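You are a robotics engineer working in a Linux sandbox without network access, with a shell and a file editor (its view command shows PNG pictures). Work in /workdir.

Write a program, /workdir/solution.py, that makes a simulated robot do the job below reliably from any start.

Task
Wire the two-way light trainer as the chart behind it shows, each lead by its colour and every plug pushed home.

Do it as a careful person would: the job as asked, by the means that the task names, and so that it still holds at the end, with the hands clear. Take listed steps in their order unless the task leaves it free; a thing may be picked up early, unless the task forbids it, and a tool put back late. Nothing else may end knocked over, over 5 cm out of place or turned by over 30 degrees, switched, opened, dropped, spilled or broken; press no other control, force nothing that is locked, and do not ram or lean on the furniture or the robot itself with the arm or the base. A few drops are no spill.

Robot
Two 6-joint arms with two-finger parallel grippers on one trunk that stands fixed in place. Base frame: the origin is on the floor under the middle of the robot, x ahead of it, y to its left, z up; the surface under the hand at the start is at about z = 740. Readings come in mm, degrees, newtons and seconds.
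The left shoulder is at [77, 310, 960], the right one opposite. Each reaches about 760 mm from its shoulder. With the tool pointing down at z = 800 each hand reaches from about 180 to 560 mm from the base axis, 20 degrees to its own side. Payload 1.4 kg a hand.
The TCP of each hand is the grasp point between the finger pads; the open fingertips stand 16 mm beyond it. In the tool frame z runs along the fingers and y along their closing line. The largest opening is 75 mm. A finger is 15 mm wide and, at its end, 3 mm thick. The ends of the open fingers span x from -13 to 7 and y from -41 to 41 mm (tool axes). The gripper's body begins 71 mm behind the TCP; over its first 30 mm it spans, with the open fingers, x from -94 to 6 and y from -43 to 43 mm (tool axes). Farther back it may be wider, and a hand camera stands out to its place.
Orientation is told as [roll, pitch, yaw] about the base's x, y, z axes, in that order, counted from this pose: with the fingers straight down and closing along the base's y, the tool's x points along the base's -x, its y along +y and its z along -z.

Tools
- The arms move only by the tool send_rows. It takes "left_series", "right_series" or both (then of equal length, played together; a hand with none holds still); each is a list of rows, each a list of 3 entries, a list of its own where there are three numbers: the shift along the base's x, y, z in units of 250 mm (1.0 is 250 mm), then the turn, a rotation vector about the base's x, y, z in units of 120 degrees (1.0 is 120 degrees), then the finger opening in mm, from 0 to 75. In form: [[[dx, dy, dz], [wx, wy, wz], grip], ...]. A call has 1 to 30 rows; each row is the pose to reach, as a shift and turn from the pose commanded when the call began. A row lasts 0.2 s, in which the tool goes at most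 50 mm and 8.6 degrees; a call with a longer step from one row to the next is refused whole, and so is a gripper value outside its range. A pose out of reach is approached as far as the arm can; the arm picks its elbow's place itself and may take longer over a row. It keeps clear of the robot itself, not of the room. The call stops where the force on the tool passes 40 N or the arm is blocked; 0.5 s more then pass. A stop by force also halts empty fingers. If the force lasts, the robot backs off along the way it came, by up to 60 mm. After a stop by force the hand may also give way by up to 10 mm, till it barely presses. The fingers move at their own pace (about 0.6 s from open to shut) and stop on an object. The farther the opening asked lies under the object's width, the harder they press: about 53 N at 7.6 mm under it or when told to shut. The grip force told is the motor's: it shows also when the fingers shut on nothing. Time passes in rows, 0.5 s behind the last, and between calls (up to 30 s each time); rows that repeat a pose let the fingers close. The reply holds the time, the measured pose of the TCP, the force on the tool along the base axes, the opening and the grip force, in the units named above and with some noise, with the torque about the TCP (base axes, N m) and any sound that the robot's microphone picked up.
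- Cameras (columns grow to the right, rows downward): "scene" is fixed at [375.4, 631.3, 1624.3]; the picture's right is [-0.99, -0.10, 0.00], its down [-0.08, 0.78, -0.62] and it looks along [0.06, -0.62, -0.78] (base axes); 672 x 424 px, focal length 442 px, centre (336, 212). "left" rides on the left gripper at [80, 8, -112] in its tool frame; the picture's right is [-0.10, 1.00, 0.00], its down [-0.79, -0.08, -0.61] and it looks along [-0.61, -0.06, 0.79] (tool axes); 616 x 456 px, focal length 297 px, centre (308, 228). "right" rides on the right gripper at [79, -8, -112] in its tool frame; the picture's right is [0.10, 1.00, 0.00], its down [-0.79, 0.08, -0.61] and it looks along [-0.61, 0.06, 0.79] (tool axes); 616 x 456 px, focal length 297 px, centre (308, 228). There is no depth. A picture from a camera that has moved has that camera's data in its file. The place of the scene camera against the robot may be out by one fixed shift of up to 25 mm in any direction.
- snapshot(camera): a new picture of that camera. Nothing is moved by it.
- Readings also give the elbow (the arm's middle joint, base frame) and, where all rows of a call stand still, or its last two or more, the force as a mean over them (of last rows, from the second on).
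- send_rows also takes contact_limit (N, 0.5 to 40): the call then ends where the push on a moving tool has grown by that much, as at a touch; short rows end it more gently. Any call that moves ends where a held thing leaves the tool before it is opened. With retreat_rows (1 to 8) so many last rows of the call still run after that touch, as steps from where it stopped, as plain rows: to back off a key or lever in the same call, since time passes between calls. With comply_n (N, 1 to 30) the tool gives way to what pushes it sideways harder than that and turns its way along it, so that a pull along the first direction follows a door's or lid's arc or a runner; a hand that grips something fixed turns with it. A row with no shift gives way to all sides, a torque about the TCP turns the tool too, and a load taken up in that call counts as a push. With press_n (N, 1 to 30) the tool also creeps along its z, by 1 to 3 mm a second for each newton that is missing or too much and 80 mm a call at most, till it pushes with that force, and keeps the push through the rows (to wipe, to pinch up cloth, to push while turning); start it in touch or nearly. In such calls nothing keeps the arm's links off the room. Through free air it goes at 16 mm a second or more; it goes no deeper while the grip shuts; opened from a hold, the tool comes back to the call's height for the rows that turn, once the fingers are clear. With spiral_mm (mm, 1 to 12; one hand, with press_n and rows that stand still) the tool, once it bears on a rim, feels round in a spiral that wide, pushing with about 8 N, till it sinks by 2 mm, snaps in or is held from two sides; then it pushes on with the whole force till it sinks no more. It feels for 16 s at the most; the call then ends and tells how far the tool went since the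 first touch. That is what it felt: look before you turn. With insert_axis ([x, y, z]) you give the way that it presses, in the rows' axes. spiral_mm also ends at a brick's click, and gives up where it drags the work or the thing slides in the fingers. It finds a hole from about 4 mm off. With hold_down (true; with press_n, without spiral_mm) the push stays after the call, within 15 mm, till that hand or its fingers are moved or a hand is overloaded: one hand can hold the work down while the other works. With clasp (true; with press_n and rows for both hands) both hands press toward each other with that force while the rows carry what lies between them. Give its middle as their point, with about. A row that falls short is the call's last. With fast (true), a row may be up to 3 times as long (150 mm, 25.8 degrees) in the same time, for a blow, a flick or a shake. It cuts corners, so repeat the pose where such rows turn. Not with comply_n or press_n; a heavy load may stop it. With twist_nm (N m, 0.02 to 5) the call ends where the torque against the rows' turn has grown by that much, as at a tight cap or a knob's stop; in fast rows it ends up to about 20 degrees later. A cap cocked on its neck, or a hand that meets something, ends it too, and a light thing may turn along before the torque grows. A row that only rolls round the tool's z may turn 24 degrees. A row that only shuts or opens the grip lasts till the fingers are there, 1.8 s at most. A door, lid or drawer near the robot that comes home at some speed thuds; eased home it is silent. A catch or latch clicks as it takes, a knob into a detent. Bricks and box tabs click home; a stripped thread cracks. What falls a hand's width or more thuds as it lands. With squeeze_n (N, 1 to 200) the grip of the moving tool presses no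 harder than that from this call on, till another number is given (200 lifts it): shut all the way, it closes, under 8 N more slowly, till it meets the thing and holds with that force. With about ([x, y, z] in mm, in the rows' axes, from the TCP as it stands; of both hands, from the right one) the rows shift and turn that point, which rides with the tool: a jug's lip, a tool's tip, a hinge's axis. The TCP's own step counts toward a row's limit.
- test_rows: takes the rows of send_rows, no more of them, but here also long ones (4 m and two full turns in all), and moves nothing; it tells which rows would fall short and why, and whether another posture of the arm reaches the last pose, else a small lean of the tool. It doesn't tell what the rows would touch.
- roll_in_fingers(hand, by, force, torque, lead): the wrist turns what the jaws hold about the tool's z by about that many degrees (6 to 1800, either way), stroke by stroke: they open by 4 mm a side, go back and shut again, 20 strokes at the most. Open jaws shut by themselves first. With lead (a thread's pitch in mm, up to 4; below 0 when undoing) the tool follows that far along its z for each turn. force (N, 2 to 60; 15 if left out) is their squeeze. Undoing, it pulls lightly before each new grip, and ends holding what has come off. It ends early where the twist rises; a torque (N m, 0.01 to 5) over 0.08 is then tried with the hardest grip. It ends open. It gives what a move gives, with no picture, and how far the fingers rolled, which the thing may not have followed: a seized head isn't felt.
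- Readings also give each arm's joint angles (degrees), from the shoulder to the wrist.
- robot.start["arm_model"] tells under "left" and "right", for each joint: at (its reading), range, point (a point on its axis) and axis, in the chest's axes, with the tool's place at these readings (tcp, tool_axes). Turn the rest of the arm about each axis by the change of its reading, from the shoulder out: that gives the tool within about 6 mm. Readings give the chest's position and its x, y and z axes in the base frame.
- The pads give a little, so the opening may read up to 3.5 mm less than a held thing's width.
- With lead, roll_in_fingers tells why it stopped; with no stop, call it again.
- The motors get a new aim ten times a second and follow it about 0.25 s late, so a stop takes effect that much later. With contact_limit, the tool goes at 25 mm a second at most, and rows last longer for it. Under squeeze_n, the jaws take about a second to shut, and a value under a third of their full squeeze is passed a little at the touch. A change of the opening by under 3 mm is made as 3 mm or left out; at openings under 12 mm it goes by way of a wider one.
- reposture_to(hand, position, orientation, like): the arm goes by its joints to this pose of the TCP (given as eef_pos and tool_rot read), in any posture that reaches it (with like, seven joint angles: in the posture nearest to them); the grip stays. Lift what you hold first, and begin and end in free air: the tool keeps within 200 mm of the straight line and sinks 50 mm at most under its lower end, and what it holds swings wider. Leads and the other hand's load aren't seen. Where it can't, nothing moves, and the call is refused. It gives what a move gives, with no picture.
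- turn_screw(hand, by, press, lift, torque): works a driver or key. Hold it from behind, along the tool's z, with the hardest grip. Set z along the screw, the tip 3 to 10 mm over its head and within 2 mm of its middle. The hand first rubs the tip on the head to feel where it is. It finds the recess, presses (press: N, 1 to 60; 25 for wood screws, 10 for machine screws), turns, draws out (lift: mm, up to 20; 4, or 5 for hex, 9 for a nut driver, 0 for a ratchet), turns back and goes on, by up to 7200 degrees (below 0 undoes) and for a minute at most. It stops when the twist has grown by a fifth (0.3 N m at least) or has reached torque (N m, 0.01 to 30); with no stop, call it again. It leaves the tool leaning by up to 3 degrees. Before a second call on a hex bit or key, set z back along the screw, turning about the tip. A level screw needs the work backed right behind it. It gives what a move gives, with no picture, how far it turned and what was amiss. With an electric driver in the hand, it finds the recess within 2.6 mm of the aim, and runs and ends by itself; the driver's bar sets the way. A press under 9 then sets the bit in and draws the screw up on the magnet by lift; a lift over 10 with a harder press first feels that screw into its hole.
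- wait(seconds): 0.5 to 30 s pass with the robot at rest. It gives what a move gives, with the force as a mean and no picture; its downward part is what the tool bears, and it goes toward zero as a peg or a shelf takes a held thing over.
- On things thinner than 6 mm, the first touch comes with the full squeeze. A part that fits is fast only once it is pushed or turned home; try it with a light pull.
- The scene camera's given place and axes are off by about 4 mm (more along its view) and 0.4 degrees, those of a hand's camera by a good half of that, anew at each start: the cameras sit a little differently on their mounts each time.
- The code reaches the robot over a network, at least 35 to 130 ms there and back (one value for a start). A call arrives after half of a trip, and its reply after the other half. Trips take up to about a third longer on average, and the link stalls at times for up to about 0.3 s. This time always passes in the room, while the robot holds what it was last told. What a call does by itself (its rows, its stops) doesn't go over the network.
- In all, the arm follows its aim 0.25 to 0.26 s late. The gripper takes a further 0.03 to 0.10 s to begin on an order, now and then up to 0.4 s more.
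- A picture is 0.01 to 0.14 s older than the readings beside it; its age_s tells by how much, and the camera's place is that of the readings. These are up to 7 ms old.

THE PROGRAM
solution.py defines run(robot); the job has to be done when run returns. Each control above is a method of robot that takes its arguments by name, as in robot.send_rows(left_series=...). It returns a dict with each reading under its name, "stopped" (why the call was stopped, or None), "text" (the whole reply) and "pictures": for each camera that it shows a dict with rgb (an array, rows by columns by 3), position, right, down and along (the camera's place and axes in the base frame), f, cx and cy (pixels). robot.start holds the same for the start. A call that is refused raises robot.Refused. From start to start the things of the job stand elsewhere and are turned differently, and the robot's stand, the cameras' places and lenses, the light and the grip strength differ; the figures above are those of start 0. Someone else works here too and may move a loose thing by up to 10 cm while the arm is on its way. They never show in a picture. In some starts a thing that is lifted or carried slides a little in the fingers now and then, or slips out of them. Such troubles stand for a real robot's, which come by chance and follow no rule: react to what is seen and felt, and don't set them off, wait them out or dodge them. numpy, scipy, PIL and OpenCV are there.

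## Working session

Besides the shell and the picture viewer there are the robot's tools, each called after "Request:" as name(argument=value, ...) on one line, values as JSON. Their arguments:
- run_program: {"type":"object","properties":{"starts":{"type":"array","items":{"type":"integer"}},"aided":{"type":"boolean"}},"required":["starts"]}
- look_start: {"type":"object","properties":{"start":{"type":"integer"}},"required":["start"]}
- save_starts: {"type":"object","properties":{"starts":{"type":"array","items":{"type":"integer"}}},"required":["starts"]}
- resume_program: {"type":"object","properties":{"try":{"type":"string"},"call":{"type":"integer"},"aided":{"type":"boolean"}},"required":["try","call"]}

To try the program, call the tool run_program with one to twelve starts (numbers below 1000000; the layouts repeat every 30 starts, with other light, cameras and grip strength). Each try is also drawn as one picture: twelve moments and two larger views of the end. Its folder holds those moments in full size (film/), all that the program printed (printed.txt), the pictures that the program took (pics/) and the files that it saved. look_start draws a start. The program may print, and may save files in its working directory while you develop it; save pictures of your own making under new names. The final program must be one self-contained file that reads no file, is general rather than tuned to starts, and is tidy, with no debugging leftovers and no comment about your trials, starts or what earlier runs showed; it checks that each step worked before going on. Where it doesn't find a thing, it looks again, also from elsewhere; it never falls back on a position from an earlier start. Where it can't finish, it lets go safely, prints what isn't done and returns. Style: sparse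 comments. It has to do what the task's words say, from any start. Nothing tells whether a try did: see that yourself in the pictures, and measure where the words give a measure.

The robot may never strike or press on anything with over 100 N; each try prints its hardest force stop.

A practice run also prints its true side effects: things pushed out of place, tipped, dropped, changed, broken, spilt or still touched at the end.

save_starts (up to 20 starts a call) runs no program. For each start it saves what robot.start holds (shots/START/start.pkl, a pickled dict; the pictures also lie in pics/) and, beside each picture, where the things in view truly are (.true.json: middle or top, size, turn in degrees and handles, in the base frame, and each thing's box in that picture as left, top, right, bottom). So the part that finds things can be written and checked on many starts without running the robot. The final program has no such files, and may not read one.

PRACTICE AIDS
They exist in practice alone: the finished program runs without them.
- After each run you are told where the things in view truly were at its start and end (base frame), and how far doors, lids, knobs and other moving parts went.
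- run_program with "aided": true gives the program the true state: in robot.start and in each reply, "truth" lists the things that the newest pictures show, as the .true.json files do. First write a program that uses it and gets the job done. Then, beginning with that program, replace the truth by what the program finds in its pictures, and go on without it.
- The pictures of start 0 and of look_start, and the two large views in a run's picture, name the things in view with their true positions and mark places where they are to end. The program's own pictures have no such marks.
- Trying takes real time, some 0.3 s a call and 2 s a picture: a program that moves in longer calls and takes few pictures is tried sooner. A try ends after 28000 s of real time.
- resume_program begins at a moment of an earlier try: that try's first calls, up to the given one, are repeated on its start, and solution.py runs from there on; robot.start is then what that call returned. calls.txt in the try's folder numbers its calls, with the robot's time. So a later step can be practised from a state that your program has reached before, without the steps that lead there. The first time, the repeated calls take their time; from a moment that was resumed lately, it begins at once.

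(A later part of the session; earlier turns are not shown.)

```bash
cd /workdir/dev && ls && wc -l p*_*.py && cat p1_geom.py p2_arm.py
```

```text
a1.py
a2.py
a3.py
a4.py
a5.py
a6.py
a7.py
a8.py
a_fric.py
an1.py
an10.py
an11.py
an12.py
an13.py
an14.py
an15.py
an2.py
an3.py
an4.py
an5.py
an6.py
an7.py
an8.py
an9.py
base0.py
cfg.sh
face0.py
geo1.pkl
geo1.py
geo2.pkl
geo2.py
kin.py
lg.sh
lib.py
m0.png
m1.png
m2.png
m3.png
mk.sh
mont.py
old
p1_geom.py
p2_arm.py
p3_face.py
p4_plug.py
p4b_hand.py
p5_move.py
p6_plan.py
p7_job.py
summ.py
t.png
t2.png
t_cal.py
t_dirt.py
t_fold.py
t_hand.py
t_ik.py
t_map.py
t_miss.py
t_plan.py
t_plan2.py
t_plan3.py
t_plug.py
t_reach.py
t_trace.py
t_x.py
tile.py
trainers.pkl
trainers2.pkl
truth.py
x1.py
x2.py
x3.py
x4.py
x5.py
x6.py
x7.py
x_creep.py
x_fric.py
xhead.py
  168 p1_geom.py
  203 p2_arm.py
  179 p3_face.py
  225 p4_plug.py
   39 p4b_hand.py
  132 p5_move.py
  259 p6_plan.py
  557 p7_job.py
 1762 total
"""Wire the two-way light trainer: find each plug, pick it up and push it into its socket."""
import collections
import itertools
import pickle, time, traceback  #DBG

import cv2
import numpy as np
from scipy.ndimage import uniform_filter1d
from scipy.optimize import least_squares, minimize

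TABLE = 740.0
SIDES = ('left', 'right')

# Trainer frame: origin in the middle of the socket row, x into the panel, y left, z up.
SOCKET_HEIGHT = 40.0
GROUP = 126.0
SOCKET_Y = [-((i // 3 - 1.5) * GROUP + (i % 3 - 1) * 36.0) for i in range(12)]
SOCKET_LABELS = 'PE N L COM 1 2 1 2 COM L N PE'.split()
CHART = {'green': (0, 11), 'blue': (1, 10), 'brown': (2, 3),
         'black': (4, 6), 'grey': (5, 7), 'orange': (8, 9)}
CORD_LENGTH = {**dict.fromkeys(CHART, 300.0), 'green': 580.0, 'blue': 510.0}
TABLE_EDGE = -182.0
YELLOW_LABEL = np.array([52.0, 189.0, 34.0])

# Plug frame: origin in the middle of the body, x along the pin.
BODY, HALF, PIN, TAIL = 15.0, 6.0, 31.0, 24.0
HOME = 14.3

DOWN = np.diag([-1.0, 1.0, -1.0])
LOG, LIMIT, ONLY, FILM = [], 1250, (), False  #DBG
cv2.setNumThreads(1)  #DBG
def dbg(*a):  #DBG
    with open('dbg.txt', 'a') as f:  #DBG
        print(*[np.round(x, 1).tolist() if isinstance(x, (np.ndarray, float, np.floating)) else x for x in a], file=f)  #DBG


def rot(degrees):
    return cv2.Rodrigues(np.radians(np.asarray(degrees, float)))[0]


def rotvec(R):
    return np.degrees(cv2.Rodrigues(R)[0].ravel())


def about(axis, degrees):
    angle = np.radians(degrees)
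    i, j = (axis + 1) % 3, (axis + 2) % 3
    R = np.zeros(np.shape(angle) + (3, 3))
    R[..., axis, axis] = 1
    R[..., i, i] = R[..., j, j] = np.cos(angle)
    R[..., j, i], R[..., i, j] = np.sin(angle), -np.sin(angle)
    return R


def rot_z(degrees):
    return about(2, degrees)


def wrap(degrees):
    return (degrees + 180.0) % 360.0 - 180.0


def heading(v):
    return np.degrees(np.arctan2(v[..., 1], v[..., 0]))


def direction(degrees):
    return rot_z(degrees)[..., 0]


def norm(v):
    return np.linalg.norm(v, axis=-1)


def ramp(x, zero, one):
    return np.clip((x - zero) / (one - zero), 0, 1)


def blur(image, sigma):
    return cv2.GaussianBlur(image, (0, 0), sigma)


def corners(xs, ys, zs):
    return np.array(list(itertools.product(xs, ys, zs)), float)


def hand_rotation(yaw, tilt=0.0, roll=0.0):
    """Fingers down, leaning forward by tilt and rolled about the forward direction."""
    return rot_z(yaw) @ about(0, roll) @ about(1, -tilt) @ DOWN


def hand_angles(R):
    """The yaw, tilt and roll of hand_rotation."""
    M = R @ DOWN
    return np.degrees([np.arctan2(-M[0, 1], M[1, 1]), np.arctan2(M[2, 0], M[2, 2]), np.arcsin(M[2, 1])])


class Pose:
    """One rigid pose, or an array of them."""

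    def __init__(self, p, R=np.eye(3)):
        self.p, self.R = np.array(p, float), R

    def __matmul__(self, other):
        return Pose((self.R @ other.p[..., None])[..., 0] + self.p, self.R @ other.R)

    def __call__(self, points):
        return np.asarray(points) @ self.R.swapaxes(-1, -2) + (self.p if self.p.ndim == 1 else self.p[..., None, :])

    def __getitem__(self, index):
        return Pose(self.p[index], self.R[index])

    def inv(self):
        back = self.R.swapaxes(-1, -2)
        return Pose(-(back @ self.p[..., None])[..., 0], back)

    def moved(self, shift):
        return Pose(self.p + shift, self.R)

    @property
    def yaw(self):
        return heading(self.R[..., 0])


class Camera:
    """A pinhole camera; its pose is given in the frame of the points it projects."""

    def __init__(self, pose, f, centre):
        self.pose, self.f, self.centre = pose, f, np.array(centre, float)

    def at(self, pose):
        return Camera(pose, self.f, self.centre)

    def seen_from(self, frame):
        return self.at(frame.inv() @ self.pose)

    def project(self, points):
        q = (points - self.pose.p) @ self.pose.R
        return q[..., :2] / np.maximum(q[..., 2:], 5.0) * self.f + self.centre

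    def ray(self, pixels):
        d = (np.asarray(pixels, float) - self.centre) / self.f
        return np.concatenate([d, np.ones_like(d[..., :1])], -1) @ self.pose.R.T

    def on_level(self, pixels, z):
        d = self.ray(pixels)
        return self.pose.p + d * (z - self.pose.p[2]) / np.minimum(d[..., 2:], -1e-3)

    def sample(self, images, points):
        uv = self.project(points).astype(np.float32)
        return [cv2.remap(im, uv[..., 0], uv[..., 1], cv2.INTER_LINEAR) for im in images]

    def silhouette(self, solids, shape, grow=0):
        mask = np.zeros(shape[:2], np.uint8)
        for solid in solids:
            if ((solid - self.pose.p) @ self.pose.R[:, 2]).max() > 5:
                hull = cv2.convexHull(self.project(solid).round().astype(np.int32))
                cv2.fillConvexPoly(mask, hull, 1)
        return cv2.dilate(mask, np.ones((2 * grow + 1,) * 2, np.uint8)).astype(np.float32)


def stated_camera(picture):
    axes = np.array([picture['right'], picture['down'], picture['along']], float).T
    u, _, vt = np.linalg.svd(axes)
    return Camera(Pose(picture['position'], u @ vt), picture['f'],
                  (picture['cx'] - 0.5, picture['cy'] - 0.5))


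FINGER = np.array([[8, 0, 16], [8, 3, 16], [-4, 0, 16], [-4, 3, 16], [8, 7, -8], [-20, 0, -8],
                   [-20, 7, -8], [8, 27, -52], [8, 26, -66], [8, 0, -66], [-52, 0, -52],
                   [-52, 27, -52], [-94, 27, -66], [-94, 0, -66]], float)
FINGER_APEX = np.array([8.5, 1.2, 12.5])
JOINTS = [0, 1, 3, 4, 5, 6]
STICTION = np.array([0.45, 0.9, 0.9, 0.65, 0.55, 0.55])
STIFFNESS = np.array([80.0, 80.0, 80.0, 12.0, 11.0, 11.0])
# The corner of the robot's stand, with room for the hand's camera.
STAND = np.array([192.0, 446.0, 872.0])
DETOURS = corners((0, 12, -12, 30, -30, 60, -60, 90, -90), (0, -12, -25, 10),
                  (0, 10, -10, 22, -22, 40, -40, 65, -65, 100, -100, 150, -150, -220))


def fingertips(opening):
    return corners((8, -4), (-opening / 2 - 3, opening / 2 + 3), (16,))


def gripper_solids(opening):
    solids = [part * [1, s, 1] + [0, s * opening / 2, 0]
              for s in (1, -1) for part in (FINGER[:7], FINGER[4:])]
    return solids + [corners((8, -94), (-46, 46), (-64, -100))]


class Setback(Exception):
    """A step did not work and has to be begun again."""


class Lost(Setback):
    """A thing was not found."""


class Arm:
    """Kinematics of one arm, with the errors between its readings and its true pose."""

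    def __init__(self, start, side):
        model, chest = start['arm_model'][side], np.array(start['chest position'], float)
        self.side, self.sign = side, 1 if side == 'left' else -1
        self.q0 = np.array(model['at'], float)[JOINTS]
        # The elbow is kept bent and the wrist off the trunk.
        low, high = np.array(model['range'], float)[JOINTS].T
        self.low = np.maximum(low + 2, [-110, -25, 24, -90, 30, -180])
        self.high = np.minimum(high - 2, [110, 110, 160, 90, 150, 180])
        self.points = np.array(model['point'], float)[JOINTS] + chest
        axes = np.array(model['axis'], float)[JOINTS]
        self.axes = axes / np.linalg.norm(axes, axis=1)[:, None]
        self.tool0 = Pose(np.array(model['tcp']) + chest, rot(rotvec(np.array(model['tool_axes']).T)))
        self.base = self.points[0]
        self.measure_links()
        self.q = self.q0.copy()
        self.read(start)
        self.cmd, self.aim = self.q.copy(), self.fk(self.q)
        self.grip, self.load = 75.0, 0.0
        self.lens = stated_camera(start['pictures'][side])
        self.stated_mount = self.fk(self.q).inv() @ self.lens.pose
        self.mount_shift = np.zeros(3)
        # Six joint offsets, sag of shoulder and elbow with reach, turn of the camera on its mount.
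        self.errors = np.zeros(11)

    def measure_links(self):
        tool, _, points = self.chain(np.array([0.0, 0, 90, 90, 90, 0]))
        wrist = np.r_[points[5, :2], points[4, 2]]
        self.wrist, self.drop = tool.inv()(wrist), points[3, 2] - wrist[2]
        self.shoulder = (points[1] - self.base)[[2, 0]]
        self.links = np.diff(points[1:4, [2, 0]], axis=0)

    def read(self, reply):
        roll, pitch, yaw = reply[self.side + '_tool_rot']
        R = rot_z(yaw) @ about(1, pitch) @ about(0, roll) @ DOWN
        self.q = self.joints_of(Pose(reply[self.side + '_eef_pos'], R),
                                np.array(reply[self.side + '_joint angles'], float)[JOINTS])
        self.opening = reply[self.side + '_opening']
        self.force = np.array(reply[self.side + '_ft_force'], float)

    def allow_for_lag(self):
        """What the joints lag by, beyond their friction, is added to all further commands."""
        self.cmd = self.q + np.clip(self.cmd - self.q, -1.5 * STICTION, 1.5 * STICTION)
        self.aim = self.fk(self.cmd)

    def joints_of(self, pose, near):
        q = self.ik(pose, near)
        return near if q is None else q

    def chain(self, q):
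        R, t, axes, points = np.eye(3), np.zeros(3), [], []
        for axis, point, angle in zip(self.axes, self.points, q - self.q0):
            axes.append(R @ axis)
            points.append(R @ point + t)
            R = R @ rot(axis * angle)
            t = points[-1] - R @ point
        return Pose(t, R) @ self.tool0, np.array(axes), np.array(points)

    def fk(self, q):
        return self.chain(q)[0]

    def ik(self, pose, q):
        q = np.array(q, float)
        for _ in range(25):
            tool, axes, points = self.chain(q)
            J = np.vstack([np.radians(np.cross(axes, tool.p - points)).T, axes.T])
            error = np.r_[pose.p - tool.p, rotvec(pose.R @ tool.R.T)]
            if np.abs(error).max() < 0.005:
                return q
            step = np.linalg.solve(J.T @ J + 1e-4 * np.eye(6), J.T @ error)
            q += step * min(1.0, 25.0 / np.abs(step).max())
        return None

    def joint_error(self, q, errors=None):
        e = self.errors if errors is None else errors
        return e[:6] + np.array([0, e[6], e[7], 0, 0, 0]) * (q[..., 1:2] - 30.0) / 30.0

    def tool(self, q=None, errors=None):
        q = self.q if q is None else q
        return self.fk(q + self.joint_error(q, errors))

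    def mount(self, errors=None):
        e = self.errors if errors is None else errors
        # Turned about the fingertips, whose place in the picture is known.
        turn, pivot = rot(e[8:]), FINGER_APEX * [1, 0, 1]
        return Pose(pivot - turn @ pivot, turn) @ self.stated_mount.moved(self.mount_shift)

    def posture(self, pose):
        """Joint readings, in closed form, that put the true tool at each pose."""
        wrist = pose.p + pose.R @ self.wrist - self.base
        azimuth = heading(wrist)
        M = rot_z(-azimuth) @ pose.R @ DOWN
        pitch = np.arctan2(M[..., 0, 2], M[..., 2, 2])
        span = np.stack([wrist[..., 2] + self.drop * np.cos(pitch),
                         norm(wrist[..., :2]) + self.drop * np.sin(pitch)], -1) - self.shoulder
        (a, b), (upper, fore) = norm(self.links), heading(self.links)
        bend = np.arccos(np.clip((norm(span) ** 2 - a * a - b * b) / (2 * a * b), -1, 1))
        q1 = heading(span) - np.degrees(np.arctan2(b * np.sin(bend), a + b * np.cos(bend))) - upper
        q2 = 90 + np.degrees(bend) - (fore - upper)
        q = np.stack([-self.sign * azimuth, q1, q2, 180 + np.degrees(pitch) - q1 - q2,
                      90 - self.sign * np.degrees(np.arcsin(np.clip(M[..., 1, 2], -1, 1))),
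                      self.sign * np.degrees(np.arctan2(M[..., 1, 0], M[..., 1, 1]))], -1)
        return q - self.joint_error(q)

    def leeway(self, pose, reserve=0.0):
        """Degrees left to the nearest joint limit, less a reserve, or half the mm left to the robot's own body."""
        q, points = self.posture(pose), pose([self.stated_mount.p, (0, 34, -40), (0, -34, -40)])
        stand = (np.abs(points) - STAND).max(-1).min(-1)
        shoulder = norm((points[..., 0, :] - self.base)[..., :2]) - 105
        return np.minimum(np.minimum(q - self.low, self.high - q).min(-1) - reserve, np.minimum(stand, shoulder) / 2)

    def solve(self, pose):
        q = self.posture(pose)
        if np.minimum(q - self.low, self.high - q).min() < -1:
            raise Setback('a pose is out of reach')
        q = self.joints_of(pose, q + self.joint_error(q))
        return q - self.joint_error(q)

    def near(self, p, yaw, tilt=25.0, roll=0.0):
        """Joints for the reachable pose that is most like the one given."""
        turn, lean, pull = DETOURS.T
        outward = rot_z(heading(p - self.base))[:, 0]
        poses = Pose(p + pull[:, None] * outward, hand_rotation(yaw + turn, tilt + lean, roll))
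        cost = np.abs(DETOURS) @ [0.7, 1, 1] + 100 * np.maximum(0, 3 - self.leeway(poses))
        return np.clip(self.posture(poses[cost.argmin()]), self.low, self.high)

    def over(self, tool, height):
        return self.near(np.r_[tool.p[:2], height], *hand_angles(tool.R))

    def give(self, q, force, point, torque=np.zeros(3)):
        """How far the soft joints must be aimed beyond q to exert a force at a point of the tool."""
        tool, axes, points = self.chain(q + self.joint_error(q))
        return np.degrees((axes * (np.cross(tool(point) - points, force) / 1000 + torque)).sum(1) / STIFFNESS)


class View:
    """One picture of a hand camera."""

    def __init__(self, arm, picture):
        self.arm, self.rgb, self.opening = arm, np.asarray(picture['rgb']), arm.opening
        self.q = arm.joints_of(stated_camera(picture).pose @ arm.stated_mount.inv(), arm.q)
        self.in_hand = arm.lens.at(arm.mount())
        self.free = 1 - self.in_hand.silhouette(gripper_solids(self.opening), self.rgb.shape, 4)
        self.measured = None

    @property
    def camera(self):
        return self.arm.lens.at(self.measured or self.arm.tool(self.q) @ self.arm.mount())


def fingertip_shift(arm, views):
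    """How far the camera sits from its stated place, by the tips of the open fingers."""
    bright = np.max([v.rgb.max(-1) for v in views], 0).astype(np.float32)
    tips = np.array([FINGER_APEX * [1, s, 1] + [0, s * views[0].opening / 2, 0] for s in (-1, 1)])
    found = []
    for u, v in arm.lens.at(arm.stated_mount).project(tips):
        patch = cv2.resize(cv2.getRectSubPix(bright, (41, 51), (u, v + 5)), None, fx=4, fy=4,
                           interpolation=cv2.INTER_CUBIC)
        dark = patch < (np.percentile(patch, 4) + np.percentile(patch[:120], 60)) / 2
        _, labels, stats, _ = cv2.connectedComponentsWithStats(dark.astype(np.uint8))
        rows, cols = np.nonzero(labels == 1 + stats[1:, 4].argmax())
        band = cols[(rows > rows.min() + 8) & (rows < rows.min() + 24)]
        if not 3 < len(band) / 60 < 11:
            return None
        found.append([u - 20.4 + band.mean() / 4, v - 20.4 + rows.min() / 4])
    fit = least_squares(lambda d: (arm.lens.at(arm.stated_mount.moved(d)).project(tips) - found).ravel(),
                        np.zeros(3))
    return fit.x if np.abs(fit.fun).max() < 1.0 and norm(fit.x) < 12 else None
```

```bash
cd /workdir/dev && cat p7_job.py
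```

```text
CARRY, TRANSIT = TABLE + 120, TABLE + 155
SEATED_SOLIDS = (PLUG_BODY, PLUG_TAIL)
WIGGLE = 0.3 * np.array([(0, 0), (1, 0), (1, 0), (-1, 0), (-1, 0), (0, 1), (0, 1), (0, -1), (0, -1), (0, 0)])
PECKS = (((0, 0), (0, 0), (0, -2.5), (0, 2.5)), ((0, 0), (0, 0), (-2.5, 0), (2.5, 0), (0, -5), (0, 5)))
ZONES = np.array([(100, 370, 0), (-85, 330, 0), (-85, 110, 0), (-85, -110, 0), (-85, -330, 0), (100, -370, 0)])

Choice = collections.namedtuple('Choice', 'rank doubt plug plan socket')


def is_short(colour):
    return CORD_LENGTH[colour] < HANG


def round_the_corner(x, y):
    """Stops, in the trainer frame, on the way from a point out into the lane before the panel."""
    if x > -50 and abs(y) > 250:
        side = np.sign(y) * max(abs(y), 335)
        return [(x, side), (LANE + 20, side)]
    return [(LANE + 20, y)] if x > -70 else []


class Job(Rig):
    def __init__(self, robot):
        super().__init__(robot)
        self.panel, self.calibration = Panel(), Calibration(self.arms)
        self.seated, self.loose, self.far_socket = {}, {}, {}
        self.known = {colour: [] for colour in CHART}
        self.planner, self.busy = Planner(self.calibration, self.seated), None

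    @property
    def trainer(self):
        return self.calibration.trainer

    def local(self, pose):
        return self.trainer.inv()(pose.p)

    def seated_solids(self):
        return [at_socket(socket, HOME)(solid) for socket in self.seated for solid in SEATED_SOLIDS]

    def rise(self, arm, height):
        tool = arm.tool()
        if tool.p[2] > height - 20:
            return []
        return [arm.solve(pose) for pose in [tool.moved([0, 0, 25])] if arm.leeway(pose) > 0] + [arm.over(tool, height)]

    def park(self, arm):
        azimuth = 35 * arm.sign
        place = arm.base + rot_z(azimuth) @ [230, 0, 90]
        if norm(arm.tool().p - place) > 40:
            self.move(arm, *self.rise(arm, TRANSIT), arm.near(place, azimuth, 0), straight=False)

    def travel(self, arm, goal):
        """Brings an empty hand over the top of things to a joint goal."""
        if self.busy is not arm:
            self.park(self.arms[1 - self.arms.index(arm)])
            self.busy = arm
        tool, goals = arm.tool(goal), []
        if norm((tool.p - arm.tool().p)[:2]) > 30 or np.abs(goal - arm.q)[5] > 25:
            goals = self.rise(arm, TRANSIT)
            if tool.p[2] < TRANSIT - 20:
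                goals.append(arm.over(tool, TRANSIT))
        self.move(arm, *goals, goal, straight=False)

    def sight(self, view, held=()):
        """Matches the panel; returns the trainer's pose as it stands to this arm just now."""
        guess = view.camera.seen_from(self.trainer)
        guesses, reach = [guess], (14, 14)
        if self.calibration.count(view.arm) < 2:
            guesses, reach = [guess.at(Pose(guess.pose.p + [dx, 0, 0], rot([0, pitch, yaw]) @ guess.pose.R))
                              for dx in (-25, 0, 25) for pitch in (-2, 2) for yaw in (-5, 0, 5)], (90, 40)
        camera, matched, share, covariance = self.panel.locate(view, guesses, reach, self.seated_solids() + list(held))
        dbg('  sight', view.n, view.arm.side, matched, int(100 * share), camera.pose(Calibration.AHEAD) - guess.pose(Calibration.AHEAD), rotvec(camera.pose.R @ guess.pose.R.T))  #DBG
        view.entry['sight'] = (camera.pose.p, camera.pose.R, matched, share)  #DBG
        if matched < 30 or share < 0.65:
            return None
        self.calibration.add_sighting(view, camera.pose, covariance)
        return view.camera.pose @ camera.pose.inv()

    def trainer_guesses(self):
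        def suggested(pictures):
            found = [f for p in pictures for f in yellow_labels(np.asarray(p[0]), p[1])]
            return [pose for _, pose in sorted(found, key=lambda f: f[0])]

        pictures = self.robot.start['pictures']
        for names in (['scene'], SIDES):
            yield from suggested([(pictures[n]['rgb'], stated_camera(pictures[n])) for n in names])
        for arm in self.arms:
            for azimuth in (-40, 0, 40):
                self.travel(arm, arm.near(arm.base + rot_z(azimuth) @ [300, 0, 110], azimuth, 15))
                view = self.look(arm)
                yield from suggested([(view.rgb, view.camera)])

    def calibrate(self, arm):
        middle = np.clip(self.trainer.inv()(arm.base)[1] - 230 * arm.sign, -170, 170)
        views = [View(arm, self.robot.start['pictures'][arm.side])]
        for x, y, z, yaw, tilt, roll in ((-140, 20, 100, -10, 12, 0), (-150, -80, 75, 10, 25, 10), (-120, 110, 110, -45, 15, -10),
                                         (-140, -30, 130, -5, 0, -12), (-100, -40, 60, 0, 25, 0), (-150, 60, 80, 25, 20, 0)):
            p = self.trainer([x, middle + y * arm.sign, z])
            self.travel(arm, arm.near(p, self.trainer.yaw + yaw * arm.sign, tilt, roll * arm.sign))
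            views.append(self.look(arm))
            shift = fingertip_shift(arm, views)
            if shift is not None and not self.calibration.count(arm):
                arm.mount_shift = shift
            dbg('  shift', shift)  #DBG
            self.sight(views[-1])
            if self.calibration.count(arm) >= 5 or len(views) > 3 and not self.calibration.count(arm):
                break
        dbg('calibrated', arm.side, self.calibration.place, arm.errors)  #DBG
        return self.calibration.count(arm) >= 2

    def survey(self):
        for guess in self.trainer_guesses():
            self.calibration.place, self.calibration.records = np.r_[guess.p, guess.yaw], []
            lane = self.trainer([[LANE, y, 0] for y in range(-270, 271, 30)])
            self.planner.arms = [arm for arm in self.arms if norm(lane - arm.base).min() < 580 and self.calibrate(arm)]
            if self.planner.arms:
                for zone in self.zones():
                    self.inspect(zone, CHART)
                return
        raise Setback('the trainer was not found')

    def zones(self, anchor=None):
        start = self.busy.tool().p if anchor is None else self.trainer(cord_root(anchor))
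        return sorted(self.trainer(ZONES), key=lambda zone: norm(zone - start))

    def scan(self, arm):
        view = self.look(arm)
        self.view = view  #DBG
        hidden = [self.trainer(solid) for solid in TRAINER_SOLIDS + self.seated_solids()]
        return TableScan(view.rgb, view.camera, view.free, hidden)

    def plugs_in(self, scan, colour, centre, radius):  #DBG
        found, view = scan.plugs(colour, centre, radius), self.view  #DBG
        show = lambda p: str(np.r_[self.local(p)[:2], wrap(p.yaw - self.trainer.yaw)].round().astype(int).tolist()).replace(' ', '')  #DBG
        true = [lying(*(np.array(t['centre']) - 8 * rot_z(t['yaw'] + 90)[:, 0])[:2], t['yaw'] + 90) for t in view.truth or [] if t['name'] == colour + ' plug' and t['centre'][2] < 770]  #DBG
        dbg('  scan', view.n, colour, *[f'{p.score:.2f}/{p.dirt:.2f}@{show(p.pose)}' for p in found], *(['true'] if true else []), *map(show, true))  #DBG
        view.entry.setdefault('scans', []).append((colour, centre, radius, [(p.score, p.pose.p, p.pose.yaw) for p in found]))  #DBG
        return found  #DBG

    def inspect(self, point, colours=()):
        """Looks down on a part of the table, and brings the map and the known plugs up to date."""
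        point, yaw = np.r_[point[:2], TABLE + HALF], self.trainer.yaw
        arm = min(self.planner.arms, key=lambda a: norm(point - a.base) - 120 * (a is self.busy))
        arm.grip = 50
        self.travel(arm, arm.near(np.r_[point[:2], TRANSIT] - 15 * direction(yaw), yaw, 0))
        scan, new = self.scan(arm), []
        self.planner.table.update(scan, self.trainer)
        for colour in colours:
            found = [plug for plug in self.plugs_in(scan, colour, point, 180) if self.local(plug.pose)[0] > TABLE_EDGE - 10]
            self.known[colour] = found + [
                old for old in self.known[colour] if all(norm(old.pose.p - plug.pose.p) > 25 for plug in found)
                and not (np.abs(old.pose.p - point).max() < 160 and scan.sees(old.pose.p[None, None]))]
            new += found
        return new

    def forget(self, colour, pose):
        self.known[colour] = [plug for plug in self.known[colour] if norm(plug.pose.p - pose.p) > 12]

    def openings(self, colour, plug):
        """The sockets that a plug may go to, each with a cost that keeps a long lead free of loops."""
        sockets = [socket for socket in CHART[colour] if socket not in self.seated]
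        if len(sockets) == 1 or is_short(colour):
            return [(socket, 0) for socket in sockets]
        y = self.local(max(self.known[colour], key=lambda other: other.score).pose)[1]
        far = self.far_socket.setdefault(colour, max(sockets, key=lambda socket: abs(SOCKET_Y[socket] - y)))
        x, y, _ = self.trainer.inv()([other.pose.p for other in [plug] + self.known[colour] if other is plug or other.score > 0.5]).T
        way = x + np.abs(y - SOCKET_Y[far])
        return [(far, 30 * (way[0] > way.min()))]

    def choose(self, colour, anchor):
        """The most promising known plug of a colour, with a socket and a plan for it."""
        choices, landings = [], {}
        for plug in self.known[colour]:
            doubt = 60 * ramp(plug.score, 0.56, 0.3) + 70 * max(0, plug.dirt - 0.08)
            for socket, extra in self.openings(colour, plug):
                plan = self.planner.pick(plug.pose, socket)
                if anchor is None and is_short(colour) and plan.arm:
                    if (plan.arm, socket) not in landings:
                        twin = sum(CHART[colour]) - socket
                        landings[plan.arm, socket] = self.planner.landing(plan.arm, colour, SOCKET_Y[socket], twin)[0]
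                    extra = min(landings[plan.arm, socket], 40) / 2
                choices.append(Choice(min(plan.cost, 85) + doubt + extra + 50 * (plug.score < 0.45), doubt, plug, plan, socket))
        return min(choices, key=lambda choice: choice.rank, default=None)

    def find(self, colour, anchor):
        """Looks at the most promising plug, or else further afield, till the choice rests on a new picture."""
        zones, new = self.zones(anchor), []
        for _ in range(14):
            choice = self.choose(colour, anchor)
            if choice and not any(choice.plug is plug for plug in new):
                self.forget(colour, choice.plug.pose)
                new += self.inspect(choice.plug.pose.p, [colour])
            elif zones and (not choice or choice.plug.score < 0.45):
                new += self.inspect(zones.pop(0), [colour])
            else:
                return choice
        return None

    def grasp(self, plan, locate):
        """Shuts the fingers on a thing on the table, after a last look from close by; returns where along it they are."""
        arm, target = plan.arm, plan.target
        grasp = target.inv() @ plan.tool
        self.planner.failures.append(plan)
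        self.travel(arm, arm.over(plan.tool, plan.tool.p[2] + 70))
        for _ in range(3):
            self.move(arm, arm.solve((target @ grasp).moved([0, 0, 26])), step=25)
            target = locate(self.scan(arm), target)
            if target is None:
                raise Setback('the lead is not where it was')
            gap = self.set_down(arm, target @ grasp)
            dbg('  touch', target.inv()(arm.tool().p) - grasp.p, 'gap', gap, 'F', arm.force)  #DBG
            if gap > 6.5:
                raise Setback('the fingers stand on something')
            # Where the table is lower than expected, the thing lies further off than it seemed.
            along = target.inv()(arm.tool()([2, 0, 16]) + 1.2 * min(gap, 2) * direction(hand_angles(arm.tool().R)[0]))[0]
            if gap < 3:
                self.calibration.add_touch(arm)
            if gap > -2.5:
                break
        self.set_grip(arm, 0)
        dbg('  grip', arm.opening)  #DBG
        self.check_held(arm)
        return along

    def set_down(self, arm, tool):
        """Lowers the fingertips gently onto the table; returns how far above it they seem to be."""
        high, low = arm.solve(tool.moved([0, 0, 22])), arm.solve(tool)
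        lag = self.creep(arm, high, low, 2.5)
        if self.drive(arm, [low + lag + (high - low) * height / 22 for height in (16, 10, 5, 0, -5, -9)]):
            raise Setback('the hand met something on its way down')
        return arm.tool()(fingertips(arm.opening))[:, 2].min() - TABLE

    def pick(self, colour, plan):
        """Grips a lying plug; returns the tool's pose in the plug's frame."""
        def locate(scan, near):
            beyond = 2 * direction(heading(near.p - scan.camera.pose.p))
            return next((plug.pose.moved(beyond) for plug in self.plugs_in(scan, colour, near.p, 36)
                         if norm(plug.pose.p - near.p) < 16 and abs(wrap(plug.pose.yaw - near.yaw)) < 20), None)

        arm = plan.arm
        arm.grip, arm.load = OPEN + 0.15 * abs(plan.skew), 9.5
        along = self.grasp(plan, locate)
        self.forget(colour, plan.target)
        return grasp_poses(plan.turn, plan.tilt, 0, along, SHUT)

    def tug(self, colour, tug):
        """Draws a plug into the open by its cord."""
        arm = tug.arm
        arm.grip, arm.load = PINCH + 0.15 * abs(tug.skew), 1.2
        self.grasp(tug, lambda scan, near: scan.cord(colour, near))
        if arm.opening > 6.5:
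            raise Setback('there is more than the cord between the fingers')
        self.known[colour].insert(0, Plug(0.7, tug.spot, 0))
        self.tow(arm, *[arm.solve(pose) for pose in (arm.tool().moved([0, 0, 20]), tug.goal.moved([0, 0, 12]), tug.goal)])
        self.let_go(arm)

    def lift(self, arm, hold, colour, anchor):
        """Raises a gripped plug a little and checks how it sits in the fingers."""
        tool = arm.tool()
        self.tow(arm, arm.near(tool.p + [0, 0, 45] + 10 * self.slack(tool, anchor), *hand_angles(tool.R)))
        view = self.look(arm)
        view.entry['hold'] = (hold.p, hold.R); view.entry['colour'] = colour  #DBG
        dbg('  lifted', view.n, arm.opening, 'stray', 100 * float(stray_cord(view, colour, hold)))  #DBG
        if arm.opening > 12.8:
            raise Setback('the grip is not clean')
        if abs(hand_angles(hold.R)[0]) > 90:
            return hold
        if stray_cord(view, colour, hold) > 0.07:
            raise Setback('another cord is between the fingers')
        return self.sighted_hold(view, colour, hold)

    def sighted_hold(self, view, colour, hold):
        hold, change, quality = fit_hold(view, colour, hold, np.array([2.5, 0.8, 2.5]))
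        dbg('   hold', change, int(100 * quality))  #DBG
        return hold

    def slack(self, tool, anchor):
        """The way in which a lead with one plug in its socket slackens."""
        if anchor is None:
            return np.zeros(3)
        return direction(heading(self.trainer(cord_root(anchor)) - tool.p))

    def staging(self, goal):
< truncated lines 286-293 >
... self.trainer.inv()(tool.p + 20 * self.slack(tool, anchor))[:2]
        stops = [self.trainer([x, y, 0]) for x, y in [here, *round_the_corner(*here)]]
        if norm((last.p - stops[-1])[:2]) > 150:
            stops.append(0.4 * stops[-1] + 0.6 * last.p)
        yaw, tilt, _ = hand_angles(tool.R)
        self.tow(arm, *[arm.near(np.r_[stop[:2], CARRY], yaw, tilt) for stop in stops], arm.over(last, CARRY))

    def between(self, arm, a, b):
        """Joint goals along the straight way from one pose to another."""
        first, turn = hand_angles(a.R), wrap(hand_angles(b.R) - hand_angles(a.R))
        return [arm.near(a.p + (b.p - a.p) * s, *(first + turn * s)) for s in (1 / 3, 2 / 3, 1)]

    def fly(self, arm, goal, colour, socket):
        """Carries a short lead through the air, and lays its dangling plug in the open on the way down to a goal."""
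        cost, spot = self.planner.landing(arm, colour, self.local(goal)[1], socket)
        dbg('  landing', cost, self.local(spot)[:2], wrap(spot.yaw - self.trainer.yaw))  #DBG
        if cost > 500:
            return self.carry(arm, goal, None)
        tool, pin, onward = arm.tool(), spot([PIN, 0, 0]), -spot.R[:, 0]
        start = next((plug.pose([PIN, 0, 0]) for plug in self.known[colour] if norm(plug.pose.p - tool.p) < 130), tool.p)
        self.tow(arm, *self.between(arm, tool, aloft(arm, start)))
        stops = [aloft(arm, self.trainer([x, y, 0])) for x, y in round_the_corner(*self.trainer.inv()(start)[:2])[-1:]]
        across = stops + [aloft(arm, pin - 25 * onward)]
        down = [aloft(arm, pin + ahead * onward, TABLE + HANG - ahead) for ahead in (-25, 25, 80)]
        for poses in (across, down):
            self.film(arm)  #DBG
            self.move(arm, *evenly([arm.cmd] + [arm.over(pose, pose.p[2]) for pose in poses]))
            self.check_held(arm)
        self.film(arm)  #DBG
        self.known[colour] = [Plug(0.7, spot, 0)]
        self.tow(arm, *self.between(arm, down[-1], self.staging(goal)))

    def film(self, arm):  #DBG
        if FILM:  #DBG
            truth = self.robot.snapshot(camera='scene').get('truth') or []  #DBG
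            dbg('   film', self.local(arm.tool()), *[(t['name'][:3], self.trainer.inv()(np.array(t['centre'], float)).round().astype(int).tolist(), round(wrap(t['yaw'] + 90 - self.trainer.yaw))) for t in truth if t['name'] == self.colour + ' plug'])  #DBG

    def bring(self, arm, goal, colour, socket, anchor):
        if anchor is None and is_short(colour):
            self.fly(arm, goal, colour, sum(CHART[colour]) - socket)
        else:
            self.carry(arm, goal, anchor)

    def lay_down(self, arm, hold, colour, socket, anchor, nearby=False):
        spot = self.planner.resting_place(arm, hold, colour, socket, anchor, nearby)
        tool = spot @ hold
        if not nearby:
            self.bring(arm, tool, colour, socket, anchor)
        elif norm((tool.p - arm.tool().p)[:2]) < 100 and self.local(arm.tool())[0] < -50:
            self.tow(arm, arm.over(tool, max(arm.tool().p[2], tool.p[2] + 40)))
        else:
            self.carry(arm, tool, anchor)
        self.tow(arm, arm.solve(tool.moved([0, 0, 35])))
        self.set_down(arm, tool)
        self.known[colour].insert(0, Plug(1.0, arm.tool() @ hold.inv(), 0))
        self.let_go(arm)

    def let_go(self, arm):
        self.set_grip(arm, 25)
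        self.move(arm, *self.rise(arm, arm.tool().p[2] + 70), step=20)

    def insert(self, way, colour):
        """Starts the held plug in its socket, trying round about where the pin meets the rim."""
        arm, above = way.arm, way.tool(-30, (0, 35))
        self.tow(arm, arm.over(above, above.p[2]), way.aim(-STANDOFF - 10))
        for offsets in PECKS:
            self.move(arm, way.aim(-STANDOFF), step=6)
            self.check_held(arm)
            view = self.look(arm)
            view.entry['hold'] = (way.hold.p, way.hold.R); view.entry['socket'] = way.socket; view.entry['colour'] = colour  #DBG
            way.hold = self.sighted_hold(view, colour, way.hold)
            plug = self.trainer.inv() @ arm.tool() @ way.hold.inv()
            way.frame = self.sight(view, [plug(solid) for solid in SEATED_SOLIDS]) or self.trainer
            dbg('  seen', way.tip(), self.true_plug(view, way.socket))  #DBG
            for i, offset in enumerate(offsets):
                depth = self.peck(way, offset)
                if depth is None:
                    return
                if i == 0:
                    # Where the pin met the rim tells how far along the camera's line of sight the plug sits.
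                    way.hold = Pose(np.clip(depth, -6, 6) * np.array([1, 0, -0.55])) @ way.hold
        raise Setback('the pin does not find the socket')

    def peck(self, way, offset):
        """Tries the pin once; returns None if it has gone in, or else the depth at which it was stopped."""
        arm, self.snapped = way.arm, False
        lag = self.creep(arm, way.aim(-9, 0, offset), way.aim(4, 0, offset), 1.2)
        goals = [way.aim(depth, 0, offset) for depth in (-6, -3, 0, 3, 6, 9)] + [way.aim(10, 2, offset)]
        stopped = self.drive(arm, goals + lag)
        met = way.tip()[0]
        dbg('   met', offset, way.tip(), 'F', arm.force @ way.frame.R)  #DBG
        stopped = stopped or self.drive(arm, [way.aim(met + 7, force) + lag for force in (7, 11, 11)], step=25)
        tried = way.tip()[0]
        dbg('   tried', way.tip(), 'F', arm.force @ way.frame.R)  #DBG
        self.check_held(arm)
        if self.snapped or not stopped and (tried - met > 5.5 or tried > 12):
            return None
        self.look(arm)  #DBG
        self.drive(arm, [way.aim(0), way.aim(-STANDOFF - 4)], step=20)
        return tried - 3.7

    def press(self, way):
        """Pushes a plug ever harder till it snaps home, then lets go of it."""
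        arm = way.arm
        for force in np.minimum((17, 22, 26, 30), way.most_force()):
            stopped = self.drive(arm, [way.push(force, torque) for torque in WIGGLE[:3 if self.snapped else None]], step=25)
            dbg('   push', force, way.tip(), 'F', arm.force @ way.frame.R, self.snapped)  #DBG
            if stopped or self.snapped:
                break
        if self.snapped and not stopped:
            self.drive(arm, [way.push(force + 2)] * 2)
        depth = 2.5 + (HOME if self.snapped else min(way.tip()[0] - FLEX * norm(arm.force), HOME))
        self.drive(arm, [way.aim(depth + 2, min(5, norm(arm.force))), way.aim(depth)], DITHER, step=25)
        dbg('   eased', way.tip(), 'F', arm.force @ way.frame.R)  #DBG
        depth = way.tip()[0]
        if not self.snapped and depth < 7 and self.holding(arm):
            self.drive(arm, [way.aim(-5), way.aim(-STANDOFF - 4)], step=15)
            raise Setback('the plug has not gone in')
        self.loose.pop(way.socket, None)
        if not self.snapped:
            self.loose[way.socket] = np.clip(depth - 2, 9, HOME)
        self.seated[way.socket] = next(colour for colour in CHART if way.socket in CHART[colour])
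        self.let_go(arm)

    def press_again(self, socket):
        """Takes hold of a plug that is not yet home, with the hand leaning further for a harder push."""
        tilts = np.array([46, 38, 30])
        holds = grasp_poses(0, tilts, 0, 0 * tilts - 2, SHUT).moved([0, 0, -1.5])
        options = [(cost - tilts[i], arm, holds[i], roll) for arm in self.planner.arms
                   for i, (cost, roll) in enumerate(zip(*self.planner.socket_cost(arm, holds, socket)))]
        cost, arm, hold, roll = min(options, key=lambda option: option[0])
        if not np.isfinite(cost):
            raise Setback('no arm reaches the socket')
        way, depth = Approach(arm, self.trainer, hold, socket, roll), self.loose[socket]
        dbg('== again', socket, arm.side, cost, depth, way.most_force(), self.reply['clock'])  #DBG
        arm.grip, arm.load = OPEN, 9.5
        self.travel(arm, way.aim(depth, offset=(0, 30)))
        way.frame = self.sight(self.look(arm)) or self.trainer
        goals = [way.aim(depth, offset=(0, height)) for height in (22, 16, 10, 5, 0)]
        self.go(arm, goals[1:] + self.creep(arm, goals[0], goals[-1], 2.5))
        self.set_grip(arm, 0)
        self.look(arm)  #DBG
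        if not self.holding(arm):
            del self.seated[socket], self.loose[socket]
            raise Setback('the plug has left its socket')
        self.snapped = False
        self.press(way)

    def true_plug(self, view, socket):  #DBG
        near = [t for t in view.truth or [] if 'plug' in t['name'] and norm(np.array(t['centre']) - view.arm.tool().p) < 35]  #DBG
        return [(np.round(self.trainer.inv()(np.array(t['centre'], float)) - [0, SOCKET_Y[socket], 0], 1).tolist(), round(wrap(t['yaw'] + 90 - self.trainer.yaw)), t['tilt']) for t in near]  #DBG

    def plug_in(self, colour, plan, socket, anchor):
        """Picks a plug up and puts it in its socket, or where it can be taken to there."""
        arm, hold = plan.arm, self.pick(colour, plan)
        try:
            hold = self.lift(arm, hold, colour, anchor)
            (cost,), (roll,) = self.planner.socket_cost(arm, hold[None], socket)
            if plan.turn or not plan.direct and cost >= RELAY or not np.isfinite(cost):
                return self.lay_down(arm, hold, colour, socket, anchor)
            way = Approach(arm, self.trainer, hold, socket, roll)
            self.bring(arm, way.tool(-STANDOFF), colour, socket, anchor)
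            self.insert(way, colour)
            self.press(way)
        except Setback as setback:
            dbg('  setback with plug:', setback)  #DBG
            if self.holding(arm):
                self.lay_down(arm, hold, colour, socket, anchor, nearby=True)
            raise
        self.planner.failures.clear()

    def advance(self, colour):
        """Takes one step towards seating a plug of a lead."""
        anchor = next((socket for socket in CHART[colour] if socket in self.seated), None)
        if anchor is None and self.seated:
            middle = np.mean([SOCKET_Y[socket] for socket in CHART[colour]])
            points = self.trainer([[-90, middle + y, 0] for y in (-150, 150)])
            for point in sorted(points, key=lambda point: norm(point - self.busy.tool().p)):
                self.inspect(point)
        choice = self.find(colour, anchor)
        plan, doubt = (choice.plan, choice.doubt) if choice else (Plan(np.inf, np.inf), 0)
        if choice and plan.arm: dbg(' plan', colour, choice.socket, plan.arm.side, plan.cost, plan.risk, doubt, self.local(plan.target)[:2], wrap(plan.target.yaw - self.trainer.yaw), 'turn/tilt/roll/skew', plan.turn, plan.tilt, plan.roll, plan.skew, plan.direct)  #DBG
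        if plan.risk + doubt > 25 + 12 * sum(isinstance(failed, Tug) for failed in self.planner.failures):
            socket = choice.socket if choice else next(socket for socket in CHART[colour] if socket != anchor)
            tug = self.planner.tug(colour, socket, anchor, choice.plug.pose if choice and choice.plug.score > 0.4 else None)
            dbg(' tug', tug.cost, *([tug.arm.side, self.local(tug.target)[:2], self.local(tug.goal)[:2], self.local(tug.spot)[:2], wrap(tug.spot.yaw - self.trainer.yaw)] if tug.arm else []))  #DBG
            if tug.arm and tug.cost < plan.cost + doubt + 4:
                return self.tug(colour, tug)
        if not plan.arm:
            raise Lost('no plug within reach was found')
        self.plug_in(colour, plan, choice.socket, anchor)

    def recover(self):
        """Lets go of what is held, from low over the table where that is free, and draws the hand up."""
        arm = self.busy
        tool = arm.tool()
        x, y, _ = self.local(tool)
        if self.holding(arm) and tool.p[2] > TABLE + 35 and (-170 < x < -55 or x > -170 and abs(y) > 310):
            self.drive(arm, [arm.over(tool, TABLE + 28)], step=15)
        if arm.grip < 25:
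            self.set_grip(arm, 25)
        self.drive(arm, self.rise(arm, TRANSIT) or [arm.cmd], step=20)
        if norm(arm.force) < 5:
            arm.allow_for_lag()

    def attempt(self, step, *arguments):
        """Returns False where trying again at once is of no use."""
        try:
            step(*arguments)
        except Setback as setback:
            dbg('  SETBACK', setback)  #DBG
            self.recover()
            return not isinstance(setback, Lost)
        return True

    def review(self):
        for group in range(4):
            y = SOCKET_Y[3 * group + 1]
            tool = self.trainer @ Pose([-35, y, 88], hand_rotation(0, 22))
            arm = max(self.planner.arms, key=lambda a: min(a.leeway(tool), 15) + (a is self.busy))
            arm.grip = 75
            self.travel(arm, arm.near(tool.p, *hand_angles(tool.R)))
            view = self.look(arm)
            self.sight(view)

    def urgency(self, colour):
        """Long leads come first, the one that lies further in the way before the other; then the middle ones."""
        if not is_short(colour):
            return min([abs(self.local(plug.pose)[1]) for plug in self.known[colour] if plug.score > 0.5] + [600])
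        return 1000 + abs(sum(SOCKET_Y[socket] for socket in CHART[colour]))

    def missing(self):
        return [socket for socket in range(12) if socket not in self.seated or socket in self.loose]

    def wire(self):
        self.survey()
        for _ in range(3):
            for colour in sorted(CHART, key=self.urgency):
                self.planner.failures.clear()
                for _ in range(9):
                    if all(socket in self.seated for socket in CHART[colour]):
                        break
                    if ONLY and colour not in ONLY: break  #DBG
                    self.colour = colour; dbg('==', colour, self.reply['clock'], sorted(self.seated))  #DBG
                    if not self.attempt(self.advance, colour):
                        break
                    for socket in set(self.loose) & set(CHART[colour]):
                        self.attempt(self.press_again, socket)
            self.attempt(self.review)
            if not self.missing() or ONLY:
                return


def run(robot):
    job = Job(robot)
    try:
        job.attempt(job.wire)
        for arm in job.arms:
            job.attempt(job.park, arm)
    except Exception:  #DBG
        print(traceback.format_exc().splitlines()[-1]); dbg(traceback.format_exc()[-(14 if job.reply["clock"] >= LIMIT else 1500):])  #DBG
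    pickle.dump((LOG, {**robot.start, 'pictures': {k: {**p, 'rgb': None} for k, p in robot.start['pictures'].items()}}), open('log.pkl', 'wb'))  #DBG
    import resource; dbg('END', job.reply['clock'], job.missing(), 'MB', resource.getrusage(0).ru_maxrss // 1024, 'cpu', time.process_time())  #DBG
    missing = [f'{colour} to socket {socket + 1}' for colour in CHART for socket in CHART[colour] if socket in job.missing()]
    print('Not done: ' + ', '.join(missing) if missing else 'All plugs are home.')
```

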